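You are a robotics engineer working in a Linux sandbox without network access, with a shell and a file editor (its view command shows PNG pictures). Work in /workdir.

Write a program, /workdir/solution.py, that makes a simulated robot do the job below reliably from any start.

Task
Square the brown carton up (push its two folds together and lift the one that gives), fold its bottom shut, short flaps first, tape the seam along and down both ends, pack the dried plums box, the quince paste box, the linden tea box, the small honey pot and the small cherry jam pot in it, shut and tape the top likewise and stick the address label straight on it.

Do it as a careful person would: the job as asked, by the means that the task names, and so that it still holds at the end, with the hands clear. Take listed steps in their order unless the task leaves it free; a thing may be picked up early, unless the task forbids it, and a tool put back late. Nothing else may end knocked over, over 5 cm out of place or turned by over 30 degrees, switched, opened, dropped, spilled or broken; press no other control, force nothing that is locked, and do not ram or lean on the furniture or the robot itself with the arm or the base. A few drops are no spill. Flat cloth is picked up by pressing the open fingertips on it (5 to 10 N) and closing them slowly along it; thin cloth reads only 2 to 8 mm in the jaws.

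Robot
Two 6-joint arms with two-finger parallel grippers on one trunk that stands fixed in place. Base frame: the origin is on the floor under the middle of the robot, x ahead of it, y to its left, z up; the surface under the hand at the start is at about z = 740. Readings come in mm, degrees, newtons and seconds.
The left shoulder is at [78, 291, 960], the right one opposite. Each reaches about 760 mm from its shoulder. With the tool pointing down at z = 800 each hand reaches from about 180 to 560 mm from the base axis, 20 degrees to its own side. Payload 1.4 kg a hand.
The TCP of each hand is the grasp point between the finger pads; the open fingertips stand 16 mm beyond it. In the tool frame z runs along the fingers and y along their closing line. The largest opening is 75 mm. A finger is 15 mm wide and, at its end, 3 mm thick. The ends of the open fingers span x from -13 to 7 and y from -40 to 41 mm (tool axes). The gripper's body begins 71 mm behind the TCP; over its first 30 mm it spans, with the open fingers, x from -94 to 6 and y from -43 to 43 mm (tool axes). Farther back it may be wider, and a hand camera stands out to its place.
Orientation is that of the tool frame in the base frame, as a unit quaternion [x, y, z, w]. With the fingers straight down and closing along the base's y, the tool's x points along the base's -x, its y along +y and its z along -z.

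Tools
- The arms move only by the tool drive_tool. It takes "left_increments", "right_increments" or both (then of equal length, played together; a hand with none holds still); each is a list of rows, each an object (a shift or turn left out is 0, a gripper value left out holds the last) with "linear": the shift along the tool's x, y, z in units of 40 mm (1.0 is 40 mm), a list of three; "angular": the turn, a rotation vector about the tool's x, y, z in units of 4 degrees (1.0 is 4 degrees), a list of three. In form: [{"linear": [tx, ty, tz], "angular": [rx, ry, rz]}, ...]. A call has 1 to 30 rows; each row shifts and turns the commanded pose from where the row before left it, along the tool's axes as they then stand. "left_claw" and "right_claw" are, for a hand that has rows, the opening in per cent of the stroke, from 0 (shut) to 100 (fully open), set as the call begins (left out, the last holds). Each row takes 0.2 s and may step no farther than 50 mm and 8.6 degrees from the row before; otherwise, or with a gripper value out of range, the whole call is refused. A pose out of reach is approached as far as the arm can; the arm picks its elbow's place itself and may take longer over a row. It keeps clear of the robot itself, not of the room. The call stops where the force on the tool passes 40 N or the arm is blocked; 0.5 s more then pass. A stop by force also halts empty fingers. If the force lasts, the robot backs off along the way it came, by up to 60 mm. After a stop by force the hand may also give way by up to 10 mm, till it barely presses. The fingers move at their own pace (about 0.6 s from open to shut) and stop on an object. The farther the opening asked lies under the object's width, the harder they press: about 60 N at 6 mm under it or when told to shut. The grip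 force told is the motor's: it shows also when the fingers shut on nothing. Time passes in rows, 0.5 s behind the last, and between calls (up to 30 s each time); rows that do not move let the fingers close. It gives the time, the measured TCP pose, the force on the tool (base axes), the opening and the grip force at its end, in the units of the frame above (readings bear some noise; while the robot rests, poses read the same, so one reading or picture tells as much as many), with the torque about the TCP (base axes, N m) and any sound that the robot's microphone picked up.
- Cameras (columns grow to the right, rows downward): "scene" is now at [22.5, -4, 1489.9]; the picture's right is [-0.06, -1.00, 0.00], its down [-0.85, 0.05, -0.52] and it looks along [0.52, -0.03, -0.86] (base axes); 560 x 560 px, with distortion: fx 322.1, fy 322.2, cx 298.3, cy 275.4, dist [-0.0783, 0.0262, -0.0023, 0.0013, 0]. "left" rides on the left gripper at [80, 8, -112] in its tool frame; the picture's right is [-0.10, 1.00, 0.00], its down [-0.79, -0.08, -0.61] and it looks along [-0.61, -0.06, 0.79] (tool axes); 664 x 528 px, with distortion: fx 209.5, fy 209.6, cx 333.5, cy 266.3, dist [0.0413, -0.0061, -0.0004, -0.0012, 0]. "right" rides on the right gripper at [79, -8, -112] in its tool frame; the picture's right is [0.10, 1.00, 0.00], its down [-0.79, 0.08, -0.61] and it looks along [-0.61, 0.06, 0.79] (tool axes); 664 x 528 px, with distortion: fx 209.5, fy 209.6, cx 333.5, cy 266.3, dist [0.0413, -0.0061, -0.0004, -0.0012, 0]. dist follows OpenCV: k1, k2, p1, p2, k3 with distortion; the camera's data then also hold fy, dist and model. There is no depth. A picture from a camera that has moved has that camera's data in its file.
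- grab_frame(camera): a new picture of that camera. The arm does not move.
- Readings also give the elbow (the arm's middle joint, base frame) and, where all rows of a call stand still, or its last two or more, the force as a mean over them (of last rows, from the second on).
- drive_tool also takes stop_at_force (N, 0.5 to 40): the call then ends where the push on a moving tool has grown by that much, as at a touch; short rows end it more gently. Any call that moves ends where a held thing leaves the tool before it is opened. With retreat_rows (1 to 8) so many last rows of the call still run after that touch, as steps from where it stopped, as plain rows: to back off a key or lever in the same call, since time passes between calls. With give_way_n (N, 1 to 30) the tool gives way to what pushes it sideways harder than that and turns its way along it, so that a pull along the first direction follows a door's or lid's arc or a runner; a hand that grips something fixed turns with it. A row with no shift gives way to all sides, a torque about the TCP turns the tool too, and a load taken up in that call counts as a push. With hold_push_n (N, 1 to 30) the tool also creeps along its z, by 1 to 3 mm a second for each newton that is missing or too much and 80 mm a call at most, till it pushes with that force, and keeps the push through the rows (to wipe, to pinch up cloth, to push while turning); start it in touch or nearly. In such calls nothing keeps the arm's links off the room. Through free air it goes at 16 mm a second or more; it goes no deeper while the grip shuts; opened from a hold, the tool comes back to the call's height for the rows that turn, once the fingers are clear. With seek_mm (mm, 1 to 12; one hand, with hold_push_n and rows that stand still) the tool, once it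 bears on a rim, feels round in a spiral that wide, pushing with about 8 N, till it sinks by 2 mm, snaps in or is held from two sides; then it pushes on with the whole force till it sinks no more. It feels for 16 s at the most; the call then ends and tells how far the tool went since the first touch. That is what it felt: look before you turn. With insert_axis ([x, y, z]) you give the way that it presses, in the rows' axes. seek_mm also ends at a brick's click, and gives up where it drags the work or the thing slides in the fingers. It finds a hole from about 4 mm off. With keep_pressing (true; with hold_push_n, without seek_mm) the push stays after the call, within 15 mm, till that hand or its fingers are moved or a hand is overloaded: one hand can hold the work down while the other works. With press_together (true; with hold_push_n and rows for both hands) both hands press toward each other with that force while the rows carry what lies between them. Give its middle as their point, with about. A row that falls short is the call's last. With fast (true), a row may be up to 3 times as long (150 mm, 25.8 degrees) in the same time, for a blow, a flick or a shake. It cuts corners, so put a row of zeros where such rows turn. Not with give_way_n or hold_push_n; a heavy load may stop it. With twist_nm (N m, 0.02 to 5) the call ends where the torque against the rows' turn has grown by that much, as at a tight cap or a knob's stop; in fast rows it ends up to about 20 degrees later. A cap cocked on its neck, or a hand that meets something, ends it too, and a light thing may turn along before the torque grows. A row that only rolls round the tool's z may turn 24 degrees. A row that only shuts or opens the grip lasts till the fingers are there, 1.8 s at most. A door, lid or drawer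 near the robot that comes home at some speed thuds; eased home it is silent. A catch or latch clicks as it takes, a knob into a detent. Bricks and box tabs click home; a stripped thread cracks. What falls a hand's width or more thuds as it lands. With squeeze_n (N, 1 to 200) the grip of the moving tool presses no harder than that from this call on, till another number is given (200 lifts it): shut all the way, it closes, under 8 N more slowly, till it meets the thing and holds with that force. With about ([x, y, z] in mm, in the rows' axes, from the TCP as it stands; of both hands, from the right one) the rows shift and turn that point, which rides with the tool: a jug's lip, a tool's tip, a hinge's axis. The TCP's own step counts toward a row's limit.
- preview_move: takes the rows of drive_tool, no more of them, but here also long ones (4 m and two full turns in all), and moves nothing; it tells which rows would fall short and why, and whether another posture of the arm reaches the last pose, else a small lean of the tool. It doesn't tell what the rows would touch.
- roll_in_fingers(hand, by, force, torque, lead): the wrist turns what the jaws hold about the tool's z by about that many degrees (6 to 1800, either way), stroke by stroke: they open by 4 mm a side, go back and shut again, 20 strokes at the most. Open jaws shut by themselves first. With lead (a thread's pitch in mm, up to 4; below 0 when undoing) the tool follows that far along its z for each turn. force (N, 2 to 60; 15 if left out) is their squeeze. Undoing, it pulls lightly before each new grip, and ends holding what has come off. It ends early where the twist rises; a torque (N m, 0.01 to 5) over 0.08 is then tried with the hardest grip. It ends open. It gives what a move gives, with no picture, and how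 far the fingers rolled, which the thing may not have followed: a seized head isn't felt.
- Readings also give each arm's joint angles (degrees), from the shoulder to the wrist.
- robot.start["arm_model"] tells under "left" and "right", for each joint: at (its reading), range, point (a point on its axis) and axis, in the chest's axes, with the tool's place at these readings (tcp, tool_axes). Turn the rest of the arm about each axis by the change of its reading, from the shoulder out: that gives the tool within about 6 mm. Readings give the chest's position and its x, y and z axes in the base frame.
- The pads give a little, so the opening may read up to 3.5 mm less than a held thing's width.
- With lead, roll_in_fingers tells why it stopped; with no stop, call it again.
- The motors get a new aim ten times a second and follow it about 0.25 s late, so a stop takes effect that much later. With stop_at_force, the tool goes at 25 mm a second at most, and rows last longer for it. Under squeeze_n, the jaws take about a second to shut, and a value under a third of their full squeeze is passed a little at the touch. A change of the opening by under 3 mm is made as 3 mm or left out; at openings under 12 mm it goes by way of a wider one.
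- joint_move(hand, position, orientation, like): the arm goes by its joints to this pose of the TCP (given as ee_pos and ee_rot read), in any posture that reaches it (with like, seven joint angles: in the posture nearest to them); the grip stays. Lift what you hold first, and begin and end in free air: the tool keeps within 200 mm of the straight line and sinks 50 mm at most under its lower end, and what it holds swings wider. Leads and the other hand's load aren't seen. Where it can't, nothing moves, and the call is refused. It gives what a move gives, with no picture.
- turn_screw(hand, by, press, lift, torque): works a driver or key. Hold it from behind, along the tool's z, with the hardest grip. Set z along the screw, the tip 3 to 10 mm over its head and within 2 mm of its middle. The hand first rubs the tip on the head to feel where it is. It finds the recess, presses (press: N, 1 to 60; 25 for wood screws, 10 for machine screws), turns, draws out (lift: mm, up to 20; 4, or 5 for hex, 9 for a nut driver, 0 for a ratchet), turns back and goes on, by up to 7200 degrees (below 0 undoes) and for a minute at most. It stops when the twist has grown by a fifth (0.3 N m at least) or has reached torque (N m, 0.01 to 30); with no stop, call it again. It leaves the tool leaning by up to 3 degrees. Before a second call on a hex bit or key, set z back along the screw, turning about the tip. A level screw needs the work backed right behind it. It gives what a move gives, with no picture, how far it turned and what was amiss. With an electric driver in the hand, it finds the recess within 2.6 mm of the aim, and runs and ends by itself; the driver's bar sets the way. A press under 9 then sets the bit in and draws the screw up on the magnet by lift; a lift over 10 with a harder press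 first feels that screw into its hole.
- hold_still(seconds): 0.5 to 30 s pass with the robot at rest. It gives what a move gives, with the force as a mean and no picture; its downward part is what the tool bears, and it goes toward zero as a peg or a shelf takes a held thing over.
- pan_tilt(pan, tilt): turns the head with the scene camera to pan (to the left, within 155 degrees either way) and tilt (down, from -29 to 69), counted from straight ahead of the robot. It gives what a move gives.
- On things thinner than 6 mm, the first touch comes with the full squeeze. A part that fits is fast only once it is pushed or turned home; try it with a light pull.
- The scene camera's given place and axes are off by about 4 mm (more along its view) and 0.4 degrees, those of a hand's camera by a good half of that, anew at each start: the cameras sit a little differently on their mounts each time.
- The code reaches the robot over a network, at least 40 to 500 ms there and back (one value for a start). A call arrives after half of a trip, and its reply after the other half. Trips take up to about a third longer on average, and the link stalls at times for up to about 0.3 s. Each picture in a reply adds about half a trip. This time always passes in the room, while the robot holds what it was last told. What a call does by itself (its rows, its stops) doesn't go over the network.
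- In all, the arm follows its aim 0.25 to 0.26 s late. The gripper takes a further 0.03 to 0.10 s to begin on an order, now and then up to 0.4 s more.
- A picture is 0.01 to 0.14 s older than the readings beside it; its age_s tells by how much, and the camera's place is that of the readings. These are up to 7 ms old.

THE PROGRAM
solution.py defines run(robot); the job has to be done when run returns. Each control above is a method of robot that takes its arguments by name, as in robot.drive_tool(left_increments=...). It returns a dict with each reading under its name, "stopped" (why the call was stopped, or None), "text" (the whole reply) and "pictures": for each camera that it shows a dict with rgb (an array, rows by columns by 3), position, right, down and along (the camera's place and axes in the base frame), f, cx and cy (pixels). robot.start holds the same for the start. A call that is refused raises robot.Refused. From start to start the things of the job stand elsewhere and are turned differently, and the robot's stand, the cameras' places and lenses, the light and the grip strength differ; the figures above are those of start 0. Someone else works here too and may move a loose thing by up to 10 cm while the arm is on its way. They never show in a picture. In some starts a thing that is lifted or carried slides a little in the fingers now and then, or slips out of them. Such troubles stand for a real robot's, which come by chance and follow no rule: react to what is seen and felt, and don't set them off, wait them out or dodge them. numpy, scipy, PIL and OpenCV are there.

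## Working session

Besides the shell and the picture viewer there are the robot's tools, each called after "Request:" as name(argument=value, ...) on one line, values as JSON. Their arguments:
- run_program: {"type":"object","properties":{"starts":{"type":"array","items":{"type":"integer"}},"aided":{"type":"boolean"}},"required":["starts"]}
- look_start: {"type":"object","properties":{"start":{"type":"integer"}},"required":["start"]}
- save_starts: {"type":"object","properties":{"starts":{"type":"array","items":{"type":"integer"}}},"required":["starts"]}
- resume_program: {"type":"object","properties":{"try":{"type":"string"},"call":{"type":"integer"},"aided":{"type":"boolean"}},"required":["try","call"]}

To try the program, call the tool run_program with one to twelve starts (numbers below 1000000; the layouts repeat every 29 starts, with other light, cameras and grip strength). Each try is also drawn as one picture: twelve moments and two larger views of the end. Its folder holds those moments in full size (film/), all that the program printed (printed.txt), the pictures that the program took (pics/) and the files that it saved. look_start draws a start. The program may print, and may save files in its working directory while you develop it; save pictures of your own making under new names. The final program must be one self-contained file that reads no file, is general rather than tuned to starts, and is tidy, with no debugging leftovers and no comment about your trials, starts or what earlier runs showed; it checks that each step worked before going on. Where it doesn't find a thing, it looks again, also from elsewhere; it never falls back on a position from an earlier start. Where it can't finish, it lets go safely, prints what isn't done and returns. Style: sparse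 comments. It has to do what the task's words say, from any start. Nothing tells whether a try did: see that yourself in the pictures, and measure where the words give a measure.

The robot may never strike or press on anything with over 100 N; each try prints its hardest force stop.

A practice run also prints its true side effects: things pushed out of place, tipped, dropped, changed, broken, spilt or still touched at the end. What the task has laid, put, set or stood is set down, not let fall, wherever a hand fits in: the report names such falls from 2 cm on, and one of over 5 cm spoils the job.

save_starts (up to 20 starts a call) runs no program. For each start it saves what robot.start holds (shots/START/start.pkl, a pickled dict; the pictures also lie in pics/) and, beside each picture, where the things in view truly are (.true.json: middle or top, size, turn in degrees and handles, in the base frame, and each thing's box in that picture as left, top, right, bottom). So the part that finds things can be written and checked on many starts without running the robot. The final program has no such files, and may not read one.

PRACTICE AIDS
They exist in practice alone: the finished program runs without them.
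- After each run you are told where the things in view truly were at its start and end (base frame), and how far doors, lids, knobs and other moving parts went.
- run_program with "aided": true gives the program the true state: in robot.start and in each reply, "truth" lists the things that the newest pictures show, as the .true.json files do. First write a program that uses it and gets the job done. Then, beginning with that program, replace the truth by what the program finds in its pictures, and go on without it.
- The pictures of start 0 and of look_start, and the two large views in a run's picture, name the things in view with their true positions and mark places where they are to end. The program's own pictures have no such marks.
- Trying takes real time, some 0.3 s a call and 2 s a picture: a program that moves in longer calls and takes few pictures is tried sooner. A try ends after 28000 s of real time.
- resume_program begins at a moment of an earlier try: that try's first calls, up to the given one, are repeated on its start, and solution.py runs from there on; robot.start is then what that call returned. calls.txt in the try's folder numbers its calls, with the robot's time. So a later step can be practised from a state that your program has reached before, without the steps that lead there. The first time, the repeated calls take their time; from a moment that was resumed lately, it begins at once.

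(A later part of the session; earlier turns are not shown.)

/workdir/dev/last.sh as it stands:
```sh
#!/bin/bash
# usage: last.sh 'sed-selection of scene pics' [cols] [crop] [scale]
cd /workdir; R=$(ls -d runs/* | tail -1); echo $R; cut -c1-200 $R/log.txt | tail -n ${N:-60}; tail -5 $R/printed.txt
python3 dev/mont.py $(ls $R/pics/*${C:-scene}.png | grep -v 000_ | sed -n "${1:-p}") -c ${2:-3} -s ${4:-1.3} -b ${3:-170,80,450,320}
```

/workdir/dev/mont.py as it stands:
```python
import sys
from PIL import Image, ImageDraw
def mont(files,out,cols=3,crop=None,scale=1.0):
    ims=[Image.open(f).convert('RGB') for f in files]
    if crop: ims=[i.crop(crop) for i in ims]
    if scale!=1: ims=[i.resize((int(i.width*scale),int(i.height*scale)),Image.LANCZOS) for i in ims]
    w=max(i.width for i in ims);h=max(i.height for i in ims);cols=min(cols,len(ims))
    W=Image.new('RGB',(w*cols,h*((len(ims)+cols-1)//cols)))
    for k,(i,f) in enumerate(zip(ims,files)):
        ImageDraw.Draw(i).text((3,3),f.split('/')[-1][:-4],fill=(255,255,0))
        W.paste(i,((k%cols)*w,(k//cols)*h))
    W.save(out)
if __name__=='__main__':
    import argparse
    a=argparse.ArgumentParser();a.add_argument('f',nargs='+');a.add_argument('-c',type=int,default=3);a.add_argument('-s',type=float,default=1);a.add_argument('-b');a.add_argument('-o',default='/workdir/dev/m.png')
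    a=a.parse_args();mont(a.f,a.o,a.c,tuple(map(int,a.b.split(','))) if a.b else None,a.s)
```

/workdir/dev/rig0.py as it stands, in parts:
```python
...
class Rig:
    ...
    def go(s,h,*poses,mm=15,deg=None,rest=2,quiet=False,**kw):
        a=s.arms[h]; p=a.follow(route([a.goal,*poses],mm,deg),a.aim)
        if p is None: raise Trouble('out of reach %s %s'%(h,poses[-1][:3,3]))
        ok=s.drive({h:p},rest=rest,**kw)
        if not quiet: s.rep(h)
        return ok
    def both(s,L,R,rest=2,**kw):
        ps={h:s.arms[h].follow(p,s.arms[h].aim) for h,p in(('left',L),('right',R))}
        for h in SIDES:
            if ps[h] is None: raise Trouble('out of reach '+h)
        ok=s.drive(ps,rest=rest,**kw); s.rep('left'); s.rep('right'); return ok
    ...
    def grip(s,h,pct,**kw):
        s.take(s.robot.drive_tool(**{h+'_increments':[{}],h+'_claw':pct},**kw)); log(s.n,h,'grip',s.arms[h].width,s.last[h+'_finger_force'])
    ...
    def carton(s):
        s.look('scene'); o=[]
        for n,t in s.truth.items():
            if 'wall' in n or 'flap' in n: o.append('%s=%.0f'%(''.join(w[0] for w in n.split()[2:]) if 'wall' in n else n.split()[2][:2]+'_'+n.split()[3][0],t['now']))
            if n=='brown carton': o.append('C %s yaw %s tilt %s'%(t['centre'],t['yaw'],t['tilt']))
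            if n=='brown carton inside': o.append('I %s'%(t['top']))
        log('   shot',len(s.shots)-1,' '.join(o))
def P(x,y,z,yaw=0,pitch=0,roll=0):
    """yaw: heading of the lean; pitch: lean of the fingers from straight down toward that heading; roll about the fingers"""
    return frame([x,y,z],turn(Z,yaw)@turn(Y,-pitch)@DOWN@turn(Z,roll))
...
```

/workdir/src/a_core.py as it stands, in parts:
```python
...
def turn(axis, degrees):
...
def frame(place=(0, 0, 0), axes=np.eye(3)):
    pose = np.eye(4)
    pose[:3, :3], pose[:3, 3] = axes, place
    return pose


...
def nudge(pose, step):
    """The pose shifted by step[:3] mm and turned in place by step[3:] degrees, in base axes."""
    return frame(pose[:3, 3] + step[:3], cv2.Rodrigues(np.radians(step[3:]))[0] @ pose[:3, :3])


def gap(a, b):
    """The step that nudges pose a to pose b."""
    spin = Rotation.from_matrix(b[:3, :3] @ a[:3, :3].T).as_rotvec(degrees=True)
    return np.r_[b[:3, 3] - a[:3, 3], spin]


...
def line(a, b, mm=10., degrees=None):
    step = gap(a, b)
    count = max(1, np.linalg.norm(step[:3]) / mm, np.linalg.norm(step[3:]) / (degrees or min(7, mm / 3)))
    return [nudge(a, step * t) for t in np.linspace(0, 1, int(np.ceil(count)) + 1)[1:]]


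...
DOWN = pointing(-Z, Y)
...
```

```bash
cd /workdir; dev/last.sh '2p;4p;6p;8p;9p;11p'
```

```text
runs/009_start12
1 left grip 0.0 46.0
2 left at [379.4 178.8 899.6] err [-0.6 -1.2 -0.4 -0.2  0.1  0.1] F [0.2 0.2 0.4] w 0.0
3 left at [405.8 147.4 771.6] err [-2.2 -0.6 16.6 -0.1  0.5  0.4] F [ 1.5 -1.8 -4.3] w 0.0
5 right at [ 426.3 -258.   762.7] err [ 1.3  4.   1.7  1.  -0.4  0.6] F [ 0.1 -0.5 -2. ] w 75.1
6 right at [ 426.  -216.8  761.4] err [ 1.  -1.8  0.4 -0.2 -0.3 -0.3] F [-0.   0.6 -1.1] w 75.1
6 left at [406.9 146.8 771.3] err [-1.1 -1.2 16.3 -0.2  0.3  0.4] F [ 1.4 -1.3 -3.9] w 0.0
   shot 0 C [438.0, 50.0, 742.0] yaw -88.0 tilt 0 I [393.0, 49.0, 818.0] lw=2 rw=2 le_b=0 ri_b=-0 bw=178 fr_b=0 le_t=0
8 right at [ 422.7 -218.2  774.4] err [-2.3  0.7 -2.5 -0.2  0.6 -0.1] F [-0.  -0.5  3.1] w 75.1
8 left at [407.  146.7 771.4] err [-1.  -1.3 16.4 -0.4  0.3  0.4] F [ 1.4 -1.3 -3.9] w 0.0
   shot 1 C [437.0, 51.0, 742.0] yaw -88.0 tilt 0 I [393.0, 50.0, 818.0] lw=2 le_b=0 rw=2 ri_b=-0 fr_b=0 bw=178 le_t=0
10 right at [ 422.5 -215.7  795.1] err [-2.5 -0.2 -3.  -0.2  0.8  0.2] F [ 0.  -0.4  2.9] w 75.1
10 left at [407.1 146.6 771.4] err [-0.9 -1.4 16.4 -0.4  0.3  0.4] F [ 1.4 -1.3 -3.9] w 0.0
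   shot 2 C [437.0, 51.0, 742.0] yaw -88.0 tilt 0 I [393.0, 50.0, 818.0] lw=2 le_b=0 rw=2 ri_b=-0 fr_b=0 bw=178 le_t=0
12 right at [ 422.3 -203.7  823.8] err [-2.7 -0.5 -3.5 -0.3  0.8 -0.1] F [-0.1 -0.2  2.9] w 75.1
12 left at [407.2 146.6 771.4] err [-0.8 -1.4 16.4 -0.4  0.3  0.4] F [ 1.3 -1.3 -3.9] w 0.0
   shot 3 C [437.0, 51.0, 742.0] yaw -88.0 tilt 0 I [393.0, 50.0, 818.0] lw=2 le_b=0 rw=2 fr_b=0 ri_b=-0 le_t=0 bw=178 ba_b=0
14 right at [ 423.5 -180.7  847.8] err [-1.5 -0.7 -3.8 -0.4  0.8 -0.3] F [-0.1 -0.   2. ] w 75.1
14 left at [407.2 146.6 771.4] err [-0.8 -1.4 16.4 -0.4  0.3  0.4] F [ 1.3 -1.3 -3.9] w 0.0
   shot 4 C [437.0, 51.0, 742.0] yaw -88.0 tilt 0 I [393.0, 50.0, 818.0] lw=2 le_b=0 rw=2 fr_b=0 le_t=0 bw=178 ri_b=-0 ba_b=0
16 right at [ 424.5 -149.3  864.5] err [-0.5 -0.1 -4.7 -0.4  0.9 -0.4] F [-0.  -0.2  2.1] w 75.1
16 left at [407.2 146.5 771.4] err [-0.8 -1.5 16.4 -0.4  0.3  0.4] F [ 1.3 -1.3 -3.9] w 0.0
   shot 5 C [437.0, 51.0, 742.0] yaw -88.0 tilt 0 I [393.0, 50.0, 818.0] lw=2 le_b=0 fr_b=0 rw=2 le_t=0 bw=178 ri_b=-0 ba_b=0
18 right at [ 426.2 -114.7  877.4] err [ 1.2 -0.3 -1.7 -0.4  0.2 -0.2] F [-0.   0.2  1.1] w 75.1
18 left at [407.3 146.5 771.3] err [-0.7 -1.5 16.3 -0.4  0.3  0.4] F [ 1.2 -1.2 -3.9] w 0.0
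   shot 6 C [437.0, 51.0, 742.0] yaw -88.0 tilt 0 I [393.0, 50.0, 818.0] lw=2 le_b=0 fr_b=0 le_t=0 bw=178 rw=2 ba_b=0 fr_t=0
20 right at [426.3 -91.2 881.5] err [ 1.4 -1.2  0.5 -0.4  0.2 -0.4] F [ 0.3  0.9 -0.3] w 75.1
20 left at [407.4 146.4 771.3] err [-0.6 -1.6 16.3 -0.5  0.1  0.4] F [ 1.2 -1.2 -3.9] w 0.0
   shot 7 C [437.0, 51.0, 742.0] yaw -88.0 tilt 0 I [393.0, 50.0, 818.0] lw=2 le_b=0 fr_b=0 le_t=0 bw=178 rw=2 ba_b=0 fr_t=0
22 right at [427.3 -65.2 881.6] err [ 2.3  0.5  2.5  0.1 -0.3 -0.3] F [ 0.1  0.6 -0.7] w 75.1
22 left at [407.5 146.4 771.3] err [-0.5 -1.6 16.3 -0.5  0.1  0.4] F [ 1.2 -1.2 -3.9] w 0.0
   shot 8 C [437.0, 51.0, 742.0] yaw -88.0 tilt 0 I [393.0, 50.0, 818.0] lw=2 le_b=0 fr_b=0 le_t=0 bw=178 fr_t=0 rw=2 ba_b=0
24 right at [ 423.3 -198.2  896.8] err [-1.7  1.8 -3.2  0.1  0.6  0.1] F [-0.  -1.2  2. ] w 75.1
   shot 9 C [437.0, 51.0, 742.0] yaw -88.0 tilt 0 I [393.0, 50.0, 818.0] lw=2 le_b=0 fr_b=0 le_t=0 fr_t=0 rw=2 ri_b=-0 bw=178
   shot 10 C [437.0, 51.0, 742.0] yaw -88.0 tilt 0 I [393.0, 50.0, 818.0] lw=2 le_b=0 fr_b=0 le_t=0 fr_t=0 rw=2 bw=178 ri_b=-0
```

View /workdir/dev/m.png

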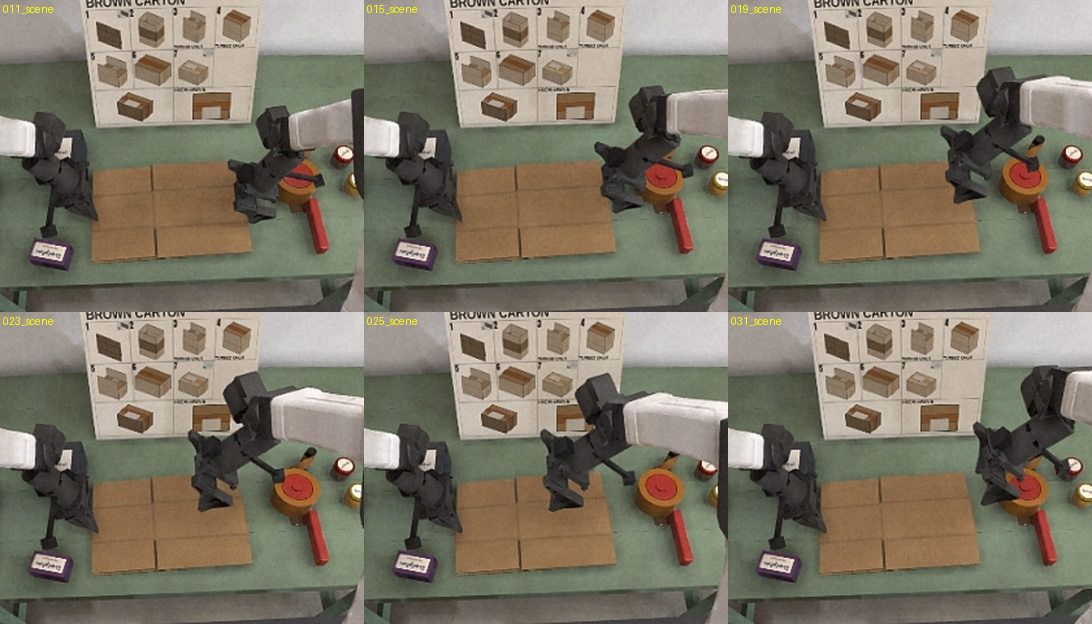

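```bash
cd /workdir; cat > dev/steps.py <<'E'
from rig0 import *
def tip(T,t=(0,0,15)): return T@frame(-np.array(t,float))
def sq_L(a,x=425):
    y=135-75*min(a,90)/90
    return tip(frame([x,y+3+max(0,a-75)*.12,739],turn(X,-max(0,min(a,120)-25)*.55)@DOWN))
def sq_R(a,push=14,x=440):
    y=135-75*min(a,90)/90-220; r=150-min(a,60)/60*22; t=np.radians(a)
    return tip(P(x,y-r*np.cos(t)+push*max(0,1-a/60)-3*np.sin(t),741+r*np.sin(t),90,20+a*.25),(-8,0,14))
def square(b,upto=115,show=()):
    b.grip('left',0)
    b.go('left',P(400,150,900),frame([0,8,60])@sq_L(0),frame([0,8,0])@sq_L(0),mm=20)
    b.go('right',frame([0,-28,100])@sq_R(0),frame([0,-28,0])@sq_R(0),mm=15)
    b.both(line(b.left.goal,sq_L(0),1)[-8:],[nudge(b.right.goal,gap(b.right.goal,sq_R(0))*t/8) for t in range(1,9)])
    a0=0
    for a in [*show,upto]:
        A=np.arange(a0+2,a+.1,2); a0=A[-1]
        b.both([sq_L(x) for x in A],[sq_R(x) for x in A]); b.carton()
E
cat > solution.py <<'E'
import sys; sys.path.insert(0,'/workdir/dev')
from steps import *
def run(robot):
    b=Rig(robot)
    square(b,90,(10,30,60))
    b.go('right',frame([0,-100,30])@b.right.goal,mm=6); b.carton()
    robot.hold_still(seconds=10); b.carton()
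E
```

```text
(no output)
```

Request:
run_program(starts=[12], aided=true)

```text
start 12: the program ran to its end; ended at 49 s after 16 calls; force stops 0; side effects: sk parcel is still touched; picture: runs/010_start12/film.png
truly, at the start (base frame, mm): brown carton middle [440.0, 25.0, 742.0], turned -90.0 degrees; dried plums box middle [327.0, 244.0, 758.0], turned 77.0 degrees; brown carton inside top [395.0, 25.0, 818.0], turned -90.0 degrees; quince paste box middle [357.0, 420.0, 754.0], turned -6.0 degrees; linden tea box middle [530.0, 435.0, 760.0], turned -176.0 degrees; small honey pot middle [483.0, -488.0, 761.0], turned 83.0 degrees; small cherry jam pot middle [563.0, -473.0, 761.0], turned 130.0 degrees; address label middle [550.0, 240.0, 815.0], turned -90.0 degrees; red tape gun middle [456.0, -341.0, 769.0], turned 2.0 degrees; brown carton left bottom flap middle [355.0, 60.0, 748.0], turned to 0.0 degrees (shut 90.0, open 0.0); brown carton front bottom flap middle [351.0, 25.0, 742.0], turned to 0.0 degrees (shut 90.0, open 0.0); brown carton left wall middle [440.0, 60.0, 748.0], turned to 2.0 degrees (shut 90.0, open 0.0); brown carton right bottom flap middle [355.0, -160.0, 744.0], turned to -0.0 degrees (shut 90.0, open 0.0); brown carton left top flap middle [525.0, 60.0, 748.0], turned to 0.0 degrees (shut 90.0, open 0.0); brown carton back bottom flap middle [351.0, -125.0, 751.0], turned to 0.0 degrees (shut 90.0, open 0.0); label feeder middle [576.0, 240.0, 777.0], turned -90.0 degrees
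truly, at the end (base frame, mm): brown carton middle [437.0, -36.0, 742.0], turned -87.0 degrees; dried plums box middle [327.0, 244.0, 758.0], turned 77.0 degrees; brown carton inside top [392.0, -38.0, 818.0], turned -87.0 degrees; quince paste box middle [357.0, 420.0, 754.0], turned -6.0 degrees; linden tea box middle [530.0, 435.0, 760.0], turned -176.0 degrees; small honey pot middle [483.0, -488.0, 761.0], turned 83.0 degrees; small cherry jam pot middle [563.0, -473.0, 761.0], turned 130.0 degrees; address label middle [550.0, 240.0, 815.0], turned -90.0 degrees; brown carton left wall middle [435.0, -1.0, 748.0], turned to 2.0 degrees (shut 90.0, open 0.0); brown carton left top flap middle [520.0, 3.0, 748.0], turned to 0.0 degrees (shut 90.0, open 0.0); brown carton left bottom flap middle [350.0, -6.0, 748.0], turned to 0.0 degrees (shut 90.0, open 0.0); brown carton front top flap middle [526.0, -31.0, 742.0], turned to 0.0 degrees (shut 90.0, open 0.0); brown carton front bottom flap middle [348.0, -41.0, 742.0], turned to 0.0 degrees (shut 90.0, open 0.0); red tape gun middle [457.0, -355.0, 769.0], turned -3.0 degrees; brown carton right wall middle [447.0, -221.0, 744.0], turned to 2.0 degrees (shut 90.0, open 0.0); brown carton back wall middle [445.0, -186.0, 751.0], turned to 178.0 degrees (shut 90.0, open 0.0)
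truly, parts that move: brown carton left bottom flap turns from 90 (shut) to 0 (open) degrees: 0 at the start, 0 to 0 on the way, 0 at the end; brown carton front bottom flap turns from 90 (shut) to 0 (open) degrees: 0 at the start, 0 to 0 on the way, 0 at the end; brown carton left wall turns from 90 (shut) to 0 (open) degrees: 2 at the start, 2 to 2 on the way, 2 at the end; brown carton right bottom flap turns from 90 (shut) to 0 (open) degrees: -0 at the start, -0 to -0 on the way, -0 at the end; brown carton left top flap turns from 90 (shut) to 0 (open) degrees: 0 at the start, 0 to 0 on the way, 0 at the end; brown carton back bottom flap turns from 90 (shut) to 0 (open) degrees: 0 at the start, 0 to 0 on the way, 0 at the end; brown carton front top flap turns from 90 (shut) to 0 (open) degrees: 0 at the start, 0 to 0 on the way, 0 at the end; brown carton back wall turns from 90 (shut) to 0 (open) degrees: 178 at the start, 178 to 178 on the way, 178 at the end
```

```bash
cd /workdir; dev/last.sh p
```

```text
runs/010_start12
1 left grip 0.0 46.0
2 left at [423.6 145.  754.8] err [-1.4 -1.   0.8 -0.4  0.1 -0.2] F [ 0.   0.2 -0.8] w 0.0
3 right at [ 440.1 -255.8  755.5] err [ 0.1  5.5  4.1  1.1 -0.3  0.8] F [ 0.4 -0.8 -2.7] w 75.1
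4 left at [424.5 138.2 756.3] err [-0.5  0.2  2.3 -0.6 -0.   0.1] F [-0.5 -0.4 -0.9] w 0.0
4 right at [ 440.8 -250.3  755.5] err [  0.8 -17.    4.1  -3.4  -0.   -0.7] F [ 0.6  4.  -3.7] w 75.1
5 left at [424.4 131.5 757.2] err [-0.6  1.9  3.2 -0.1  0.1  0.4] F [-0.3 -0.7 -1.7] w 0.0
5 right at [ 435.7 -238.4  771.8] err [-4.2  0.7 -4.5 -0.2  0.8 -0.2] F [-0.  -0.7  4. ] w 75.1
   shot 0 C [439.0, 21.0, 742.0] yaw -90.0 tilt 0 I [394.0, 21.0, 818.0] lw=2 rw=2 le_b=0 bw=178 ri_b=-0 le_t=0 fr_b=0
7 left at [425.  115.6 756.3] err [ 0.   1.9  2.3  0.5  0.1 -0.1] F [ 0.5 -0.4 -0.7] w 0.0
7 right at [ 436.9 -237.9  816.3] err [-3.1  0.5 -2.9 -0.3  0.7  0.2] F [ 0.  -0.5  3. ] w 75.1
   shot 1 C [439.0, 3.0, 742.0] yaw -90.0 tilt 0 I [395.0, 3.0, 818.0] lw=2 rw=2 le_b=0 bw=178 le_t=0 ri_b=-0 fr_b=0
9 left at [425.8  98.4 753.2] err [ 0.8  5.4 -0.   1.4  0.1  0.3] F [ 0.5 -1.3  0. ] w 0.0
9 right at [ 437.8 -216.6  854. ] err [-2.2 -0.5 -4.7 -0.3  1.  -0.1] F [-0.  -0.1  2.1] w 75.1
   shot 2 C [441.0, -16.0, 742.0] yaw -90.0 tilt 0 I [396.0, -17.0, 818.0] lw=2 le_b=0 rw=2 bw=178 le_t=0 ri_b=-0 fr_b=0 ba_b=0
11 left at [427.8  81.9 751.6] err [ 2.8  8.3  0.4  1.8 -0.3  0.5] F [ 0.3 -2.8 -0.6] w 0.0
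11 right at [ 439.5 -179.1  870. ] err [-0.5 -0.7 -3.9 -0.4  0.3  0.1] F [-0.1  0.2  0.9] w 75.1
   shot 3 C [437.0, -36.0, 742.0] yaw -87.0 tilt 0 I [392.0, -38.0, 819.0] lw=2 le_t=0 le_b=0 bw=178 rw=2 ba_b=0 fr_t=0 fr_b=0
13 right at [ 438.3 -277.   904.5] err [-1.7  1.3  0.6  0.   0.3 -0. ] F [ 0.1 -0.7  0.5] w 75.1
   shot 4 C [437.0, -36.0, 742.0] yaw -87.0 tilt 0 I [392.0, -38.0, 818.0] lw=2 le_t=0 le_b=0 fr_t=0 fr_b=0 rw=2 bw=178
   shot 5 C [437.0, -36.0, 742.0] yaw -87.0 tilt 0 I [392.0, -38.0, 818.0] lw=2 le_t=0 le_b=0 fr_t=0 fr_b=0 rw=2 bw=178
```

View /workdir/dev/m.png

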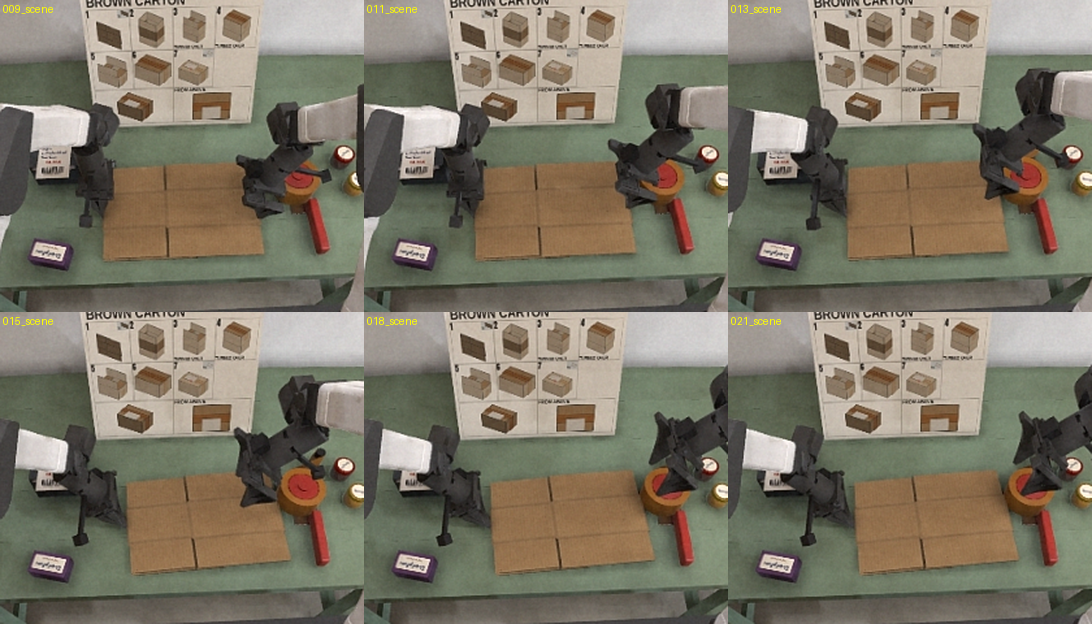

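```bash
cd /workdir; cat > dev/steps.py <<'E'
from rig0 import *
def tip(T,t=(0,0,15)): return T@frame(-np.array(t,float))
def shift(a): return 75*np.clip(a-20,0,70)/70
def sq_L(a,x=425):
    y=135-shift(a)
    return tip(frame([x,y+3+max(0,a-75)*.12,739],turn(X,-max(0,min(a,120)-25)*.55)@DOWN))
def sq_R(a,push=30,x=435):
    y=135-shift(a)-220; r=150; t=np.radians(a)
    return tip(P(x,y-r*np.cos(t)+push*max(0.2,1-a/60),742+(r-min(a,60)/60*20)*np.sin(t),-90,-max(0,a-30)*.4),(6,0,15))
def square(b,upto=115,show=()):
    b.grip('left',0)
    b.go('left',P(400,150,900),frame([0,8,60])@sq_L(0),frame([0,8,0])@sq_L(0),mm=20)
    b.go('right',frame([0,-38,100])@sq_R(0),mm=15); b.go('right',frame([0,-38,0])@sq_R(0),mm=10)
    b.both([nudge(b.left.goal,gap(b.left.goal,sq_L(0))*t/12) for t in range(1,13)],[nudge(b.right.goal,gap(b.right.goal,sq_R(0))*t/12) for t in range(1,13)])
    a0=0
    for a in [*show,upto]:
        A=np.arange(a0+1.,a+.1,1 if a<=10 else 2); a0=A[-1]
        b.both([sq_L(x) for x in A],[sq_R(x) for x in A]); b.carton()
E

```

```text
(no output)
```

Request:
run_program(starts=[12], aided=true)

```text
start 12: the program ran to its end; ended at 53 s after 17 calls; force stops 0; side effects: sk parcel is still touched; sk parcel left is still touched; picture: runs/011_start12/film.png
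truly, at the start (base frame, mm): brown carton middle [440.0, 25.0, 742.0], turned -90.0 degrees; dried plums box middle [327.0, 244.0, 758.0], turned 77.0 degrees; brown carton inside top [395.0, 25.0, 818.0], turned -90.0 degrees; quince paste box middle [357.0, 420.0, 754.0], turned -6.0 degrees; linden tea box middle [530.0, 435.0, 760.0], turned -176.0 degrees; small honey pot middle [483.0, -488.0, 761.0], turned 83.0 degrees; small cherry jam pot middle [563.0, -473.0, 761.0], turned 130.0 degrees; address label middle [550.0, 240.0, 815.0], turned -90.0 degrees; red tape gun middle [456.0, -341.0, 769.0], turned 2.0 degrees; brown carton left bottom flap middle [355.0, 60.0, 748.0], turned to 0.0 degrees (shut 90.0, open 0.0); brown carton front bottom flap middle [351.0, 25.0, 742.0], turned to 0.0 degrees (shut 90.0, open 0.0); brown carton left wall middle [440.0, 60.0, 748.0], turned to 2.0 degrees (shut 90.0, open 0.0); brown carton right bottom flap middle [355.0, -160.0, 744.0], turned to -0.0 degrees (shut 90.0, open 0.0); brown carton left top flap middle [525.0, 60.0, 748.0], turned to 0.0 degrees (shut 90.0, open 0.0); brown carton back bottom flap middle [351.0, -125.0, 751.0], turned to 0.0 degrees (shut 90.0, open 0.0); label feeder middle [576.0, 240.0, 777.0], turned -90.0 degrees
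truly, at the end (base frame, mm): brown carton middle [444.0, -38.0, 742.0], turned -88.0 degrees; dried plums box middle [327.0, 244.0, 758.0], turned 77.0 degrees; brown carton inside top [399.0, -39.0, 818.0], turned -88.0 degrees; quince paste box middle [357.0, 420.0, 754.0], turned -6.0 degrees; linden tea box middle [530.0, 435.0, 760.0], turned -176.0 degrees; small honey pot middle [483.0, -488.0, 761.0], turned 83.0 degrees; small cherry jam pot middle [563.0, -473.0, 761.0], turned 130.0 degrees; address label middle [550.0, 240.0, 815.0], turned -90.0 degrees; brown carton left wall middle [443.0, -3.0, 748.0], turned to 2.0 degrees (shut 90.0, open 0.0); brown carton left bottom flap middle [358.0, -5.0, 748.0], turned to 0.0 degrees (shut 90.0, open 0.0); brown carton left top flap middle [528.0, -1.0, 748.0], turned to 0.0 degrees (shut 90.0, open 0.0); brown carton front bottom flap middle [355.0, -41.0, 742.0], turned to 0.0 degrees (shut 90.0, open 0.0); brown carton front top flap middle [533.0, -36.0, 742.0], turned to 0.0 degrees (shut 90.0, open 0.0); red tape gun middle [459.0, -355.0, 769.0], turned -8.0 degrees; brown carton back wall middle [448.0, -188.0, 751.0], turned to 178.0 degrees (shut 90.0, open 0.0); brown carton back bottom flap middle [360.0, -191.0, 751.0], turned to 0.0 degrees (shut 90.0, open 0.0)
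truly, parts that move: brown carton left bottom flap turns from 90 (shut) to 0 (open) degrees: 0 at the start, 0 to 0 on the way, 0 at the end; brown carton front bottom flap turns from 90 (shut) to 0 (open) degrees: 0 at the start, 0 to 0 on the way, 0 at the end; brown carton left wall turns from 90 (shut) to 0 (open) degrees: 2 at the start, 2 to 2 on the way, 2 at the end; brown carton right bottom flap turns from 90 (shut) to 0 (open) degrees: -0 at the start, -0 to -0 on the way, 0 at the end; brown carton left top flap turns from 90 (shut) to 0 (open) degrees: 0 at the start, 0 to 0 on the way, 0 at the end; brown carton back bottom flap turns from 90 (shut) to 0 (open) degrees: 0 at the start, 0 to 0 on the way, 0 at the end; brown carton front top flap turns from 90 (shut) to 0 (open) degrees: 0 at the start, 0 to 0 on the way, 0 at the end; brown carton back wall turns from 90 (shut) to 0 (open) degrees: 178 at the start, 178 to 178 on the way, 178 at the end
```

```bash
cd /workdir; dev/last.sh p
```

```text
runs/011_start12
1 left grip 0.0 46.0
2 left at [422.6 144.7 754.8] err [-2.4 -1.3  0.8 -0.3 -0.  -0.1] F [-0.   0.5 -0.1] w 0.0
3 right at [ 435.9 -246.9  857. ] err [ 0.9  2.1 -0.   0.4 -0.   0.1] F [ 0.2 -0.3 -0.3] w 75.1
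4 right at [ 445.7 -239.4  769. ] err [10.7  9.6 12.   2.3 -2.8  0.5] F [-0.3 -1.2 -4.1] w 75.1
5 left at [423.3 142.5 755.9] err [-1.7  4.5  1.9  0.2  0.5  0.3] F [-0.4 -1.2 -1.6] w 0.0
5 right at [ 441.9 -220.7  762.9] err [ 6.9 -9.7  5.9 -0.9 -1.2 -0.6] F [ 0.1  3.6 -6. ] w 74.8
6 left at [423.2 140.2 756.3] err [-1.8  2.2  2.3  0.   0.4  0.5] F [-0.1 -0.6 -1.3] w 0.0
6 right at [ 431.8 -215.1  777.9] err [-3.2 -1.3 -4.5 -0.1  0.9  0.1] F [ 0.  -0.1  2.4] w 75.1
   shot 0 C [441.0, 28.0, 744.0] yaw -91.0 tilt 1 I [396.0, 27.0, 821.0] rw=2 lw=2 bw=178 le_b=0 ri_b=0 le_t=0 ba_b=0 ba_t=0
8 left at [423.6 131.9 754.7] err [-1.5  2.9  0.6  0.4  0.1  0.1] F [ 0.1 -0.4  0.1] w 0.0
8 right at [ 431.8 -216.   820.3] err [-3.2  0.3 -4.8 -0.   0.7  0.1] F [-0.3 -0.7  3.6] w 75.1
   shot 1 C [441.0, 20.0, 742.0] yaw -91.0 tilt 0 I [397.0, 20.0, 818.0] lw=2 rw=2 le_b=0 bw=178 ri_b=0 le_t=0 fr_b=0 ba_b=0
10 left at [425.3 110.2 753.2] err [ 0.3 10.1  0.   2.1  0.   0.6] F [ 0.1 -2.2 -0. ] w 0.0
10 right at [ 432.7 -205.9  863.8] err [-2.3 -0.1 -4.3 -0.2  1.  -0.1] F [ 0.1 -0.7  2.3] w 75.1
   shot 2 C [444.0, -4.0, 742.0] yaw -91.0 tilt 0 I [399.0, -4.0, 818.0] lw=2 le_b=0 rw=2 bw=178 le_t=0 fr_b=0 ri_b=0 ba_b=0
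12 left at [424.4  79.3 753.1] err [-0.6  4.9  1.8  0.8  0.2  0.5] F [ 0.3 -1.8 -0.9] w 0.0
12 right at [ 434.2 -168.8  880.5] err [-0.8 -1.7 -2.9 -0.3 -0.  -0.1] F [-0.2  0.7 -0. ] w 75.1
   shot 3 C [444.0, -38.0, 742.0] yaw -88.0 tilt 0 I [399.0, -39.0, 818.0] lw=2 le_b=0 le_t=0 bw=178 fr_b=0 rw=2 ba_b=0 fr_t=0
14 right at [ 433.  -267.1  912.8] err [-2.  -0.1 -0.5 -0.   0.5  0. ] F [ 0.  -0.2  0.2] w 75.1
   shot 4 C [444.0, -38.0, 742.0] yaw -88.0 tilt 0 I [399.0, -39.0, 818.0] lw=2 le_b=0 le_t=0 fr_b=0 fr_t=0 rw=2 bw=178
   shot 5 C [444.0, -38.0, 742.0] yaw -88.0 tilt 0 I [399.0, -39.0, 818.0] lw=2 le_b=0 le_t=0 fr_b=0 fr_t=0 rw=2 bw=178
```

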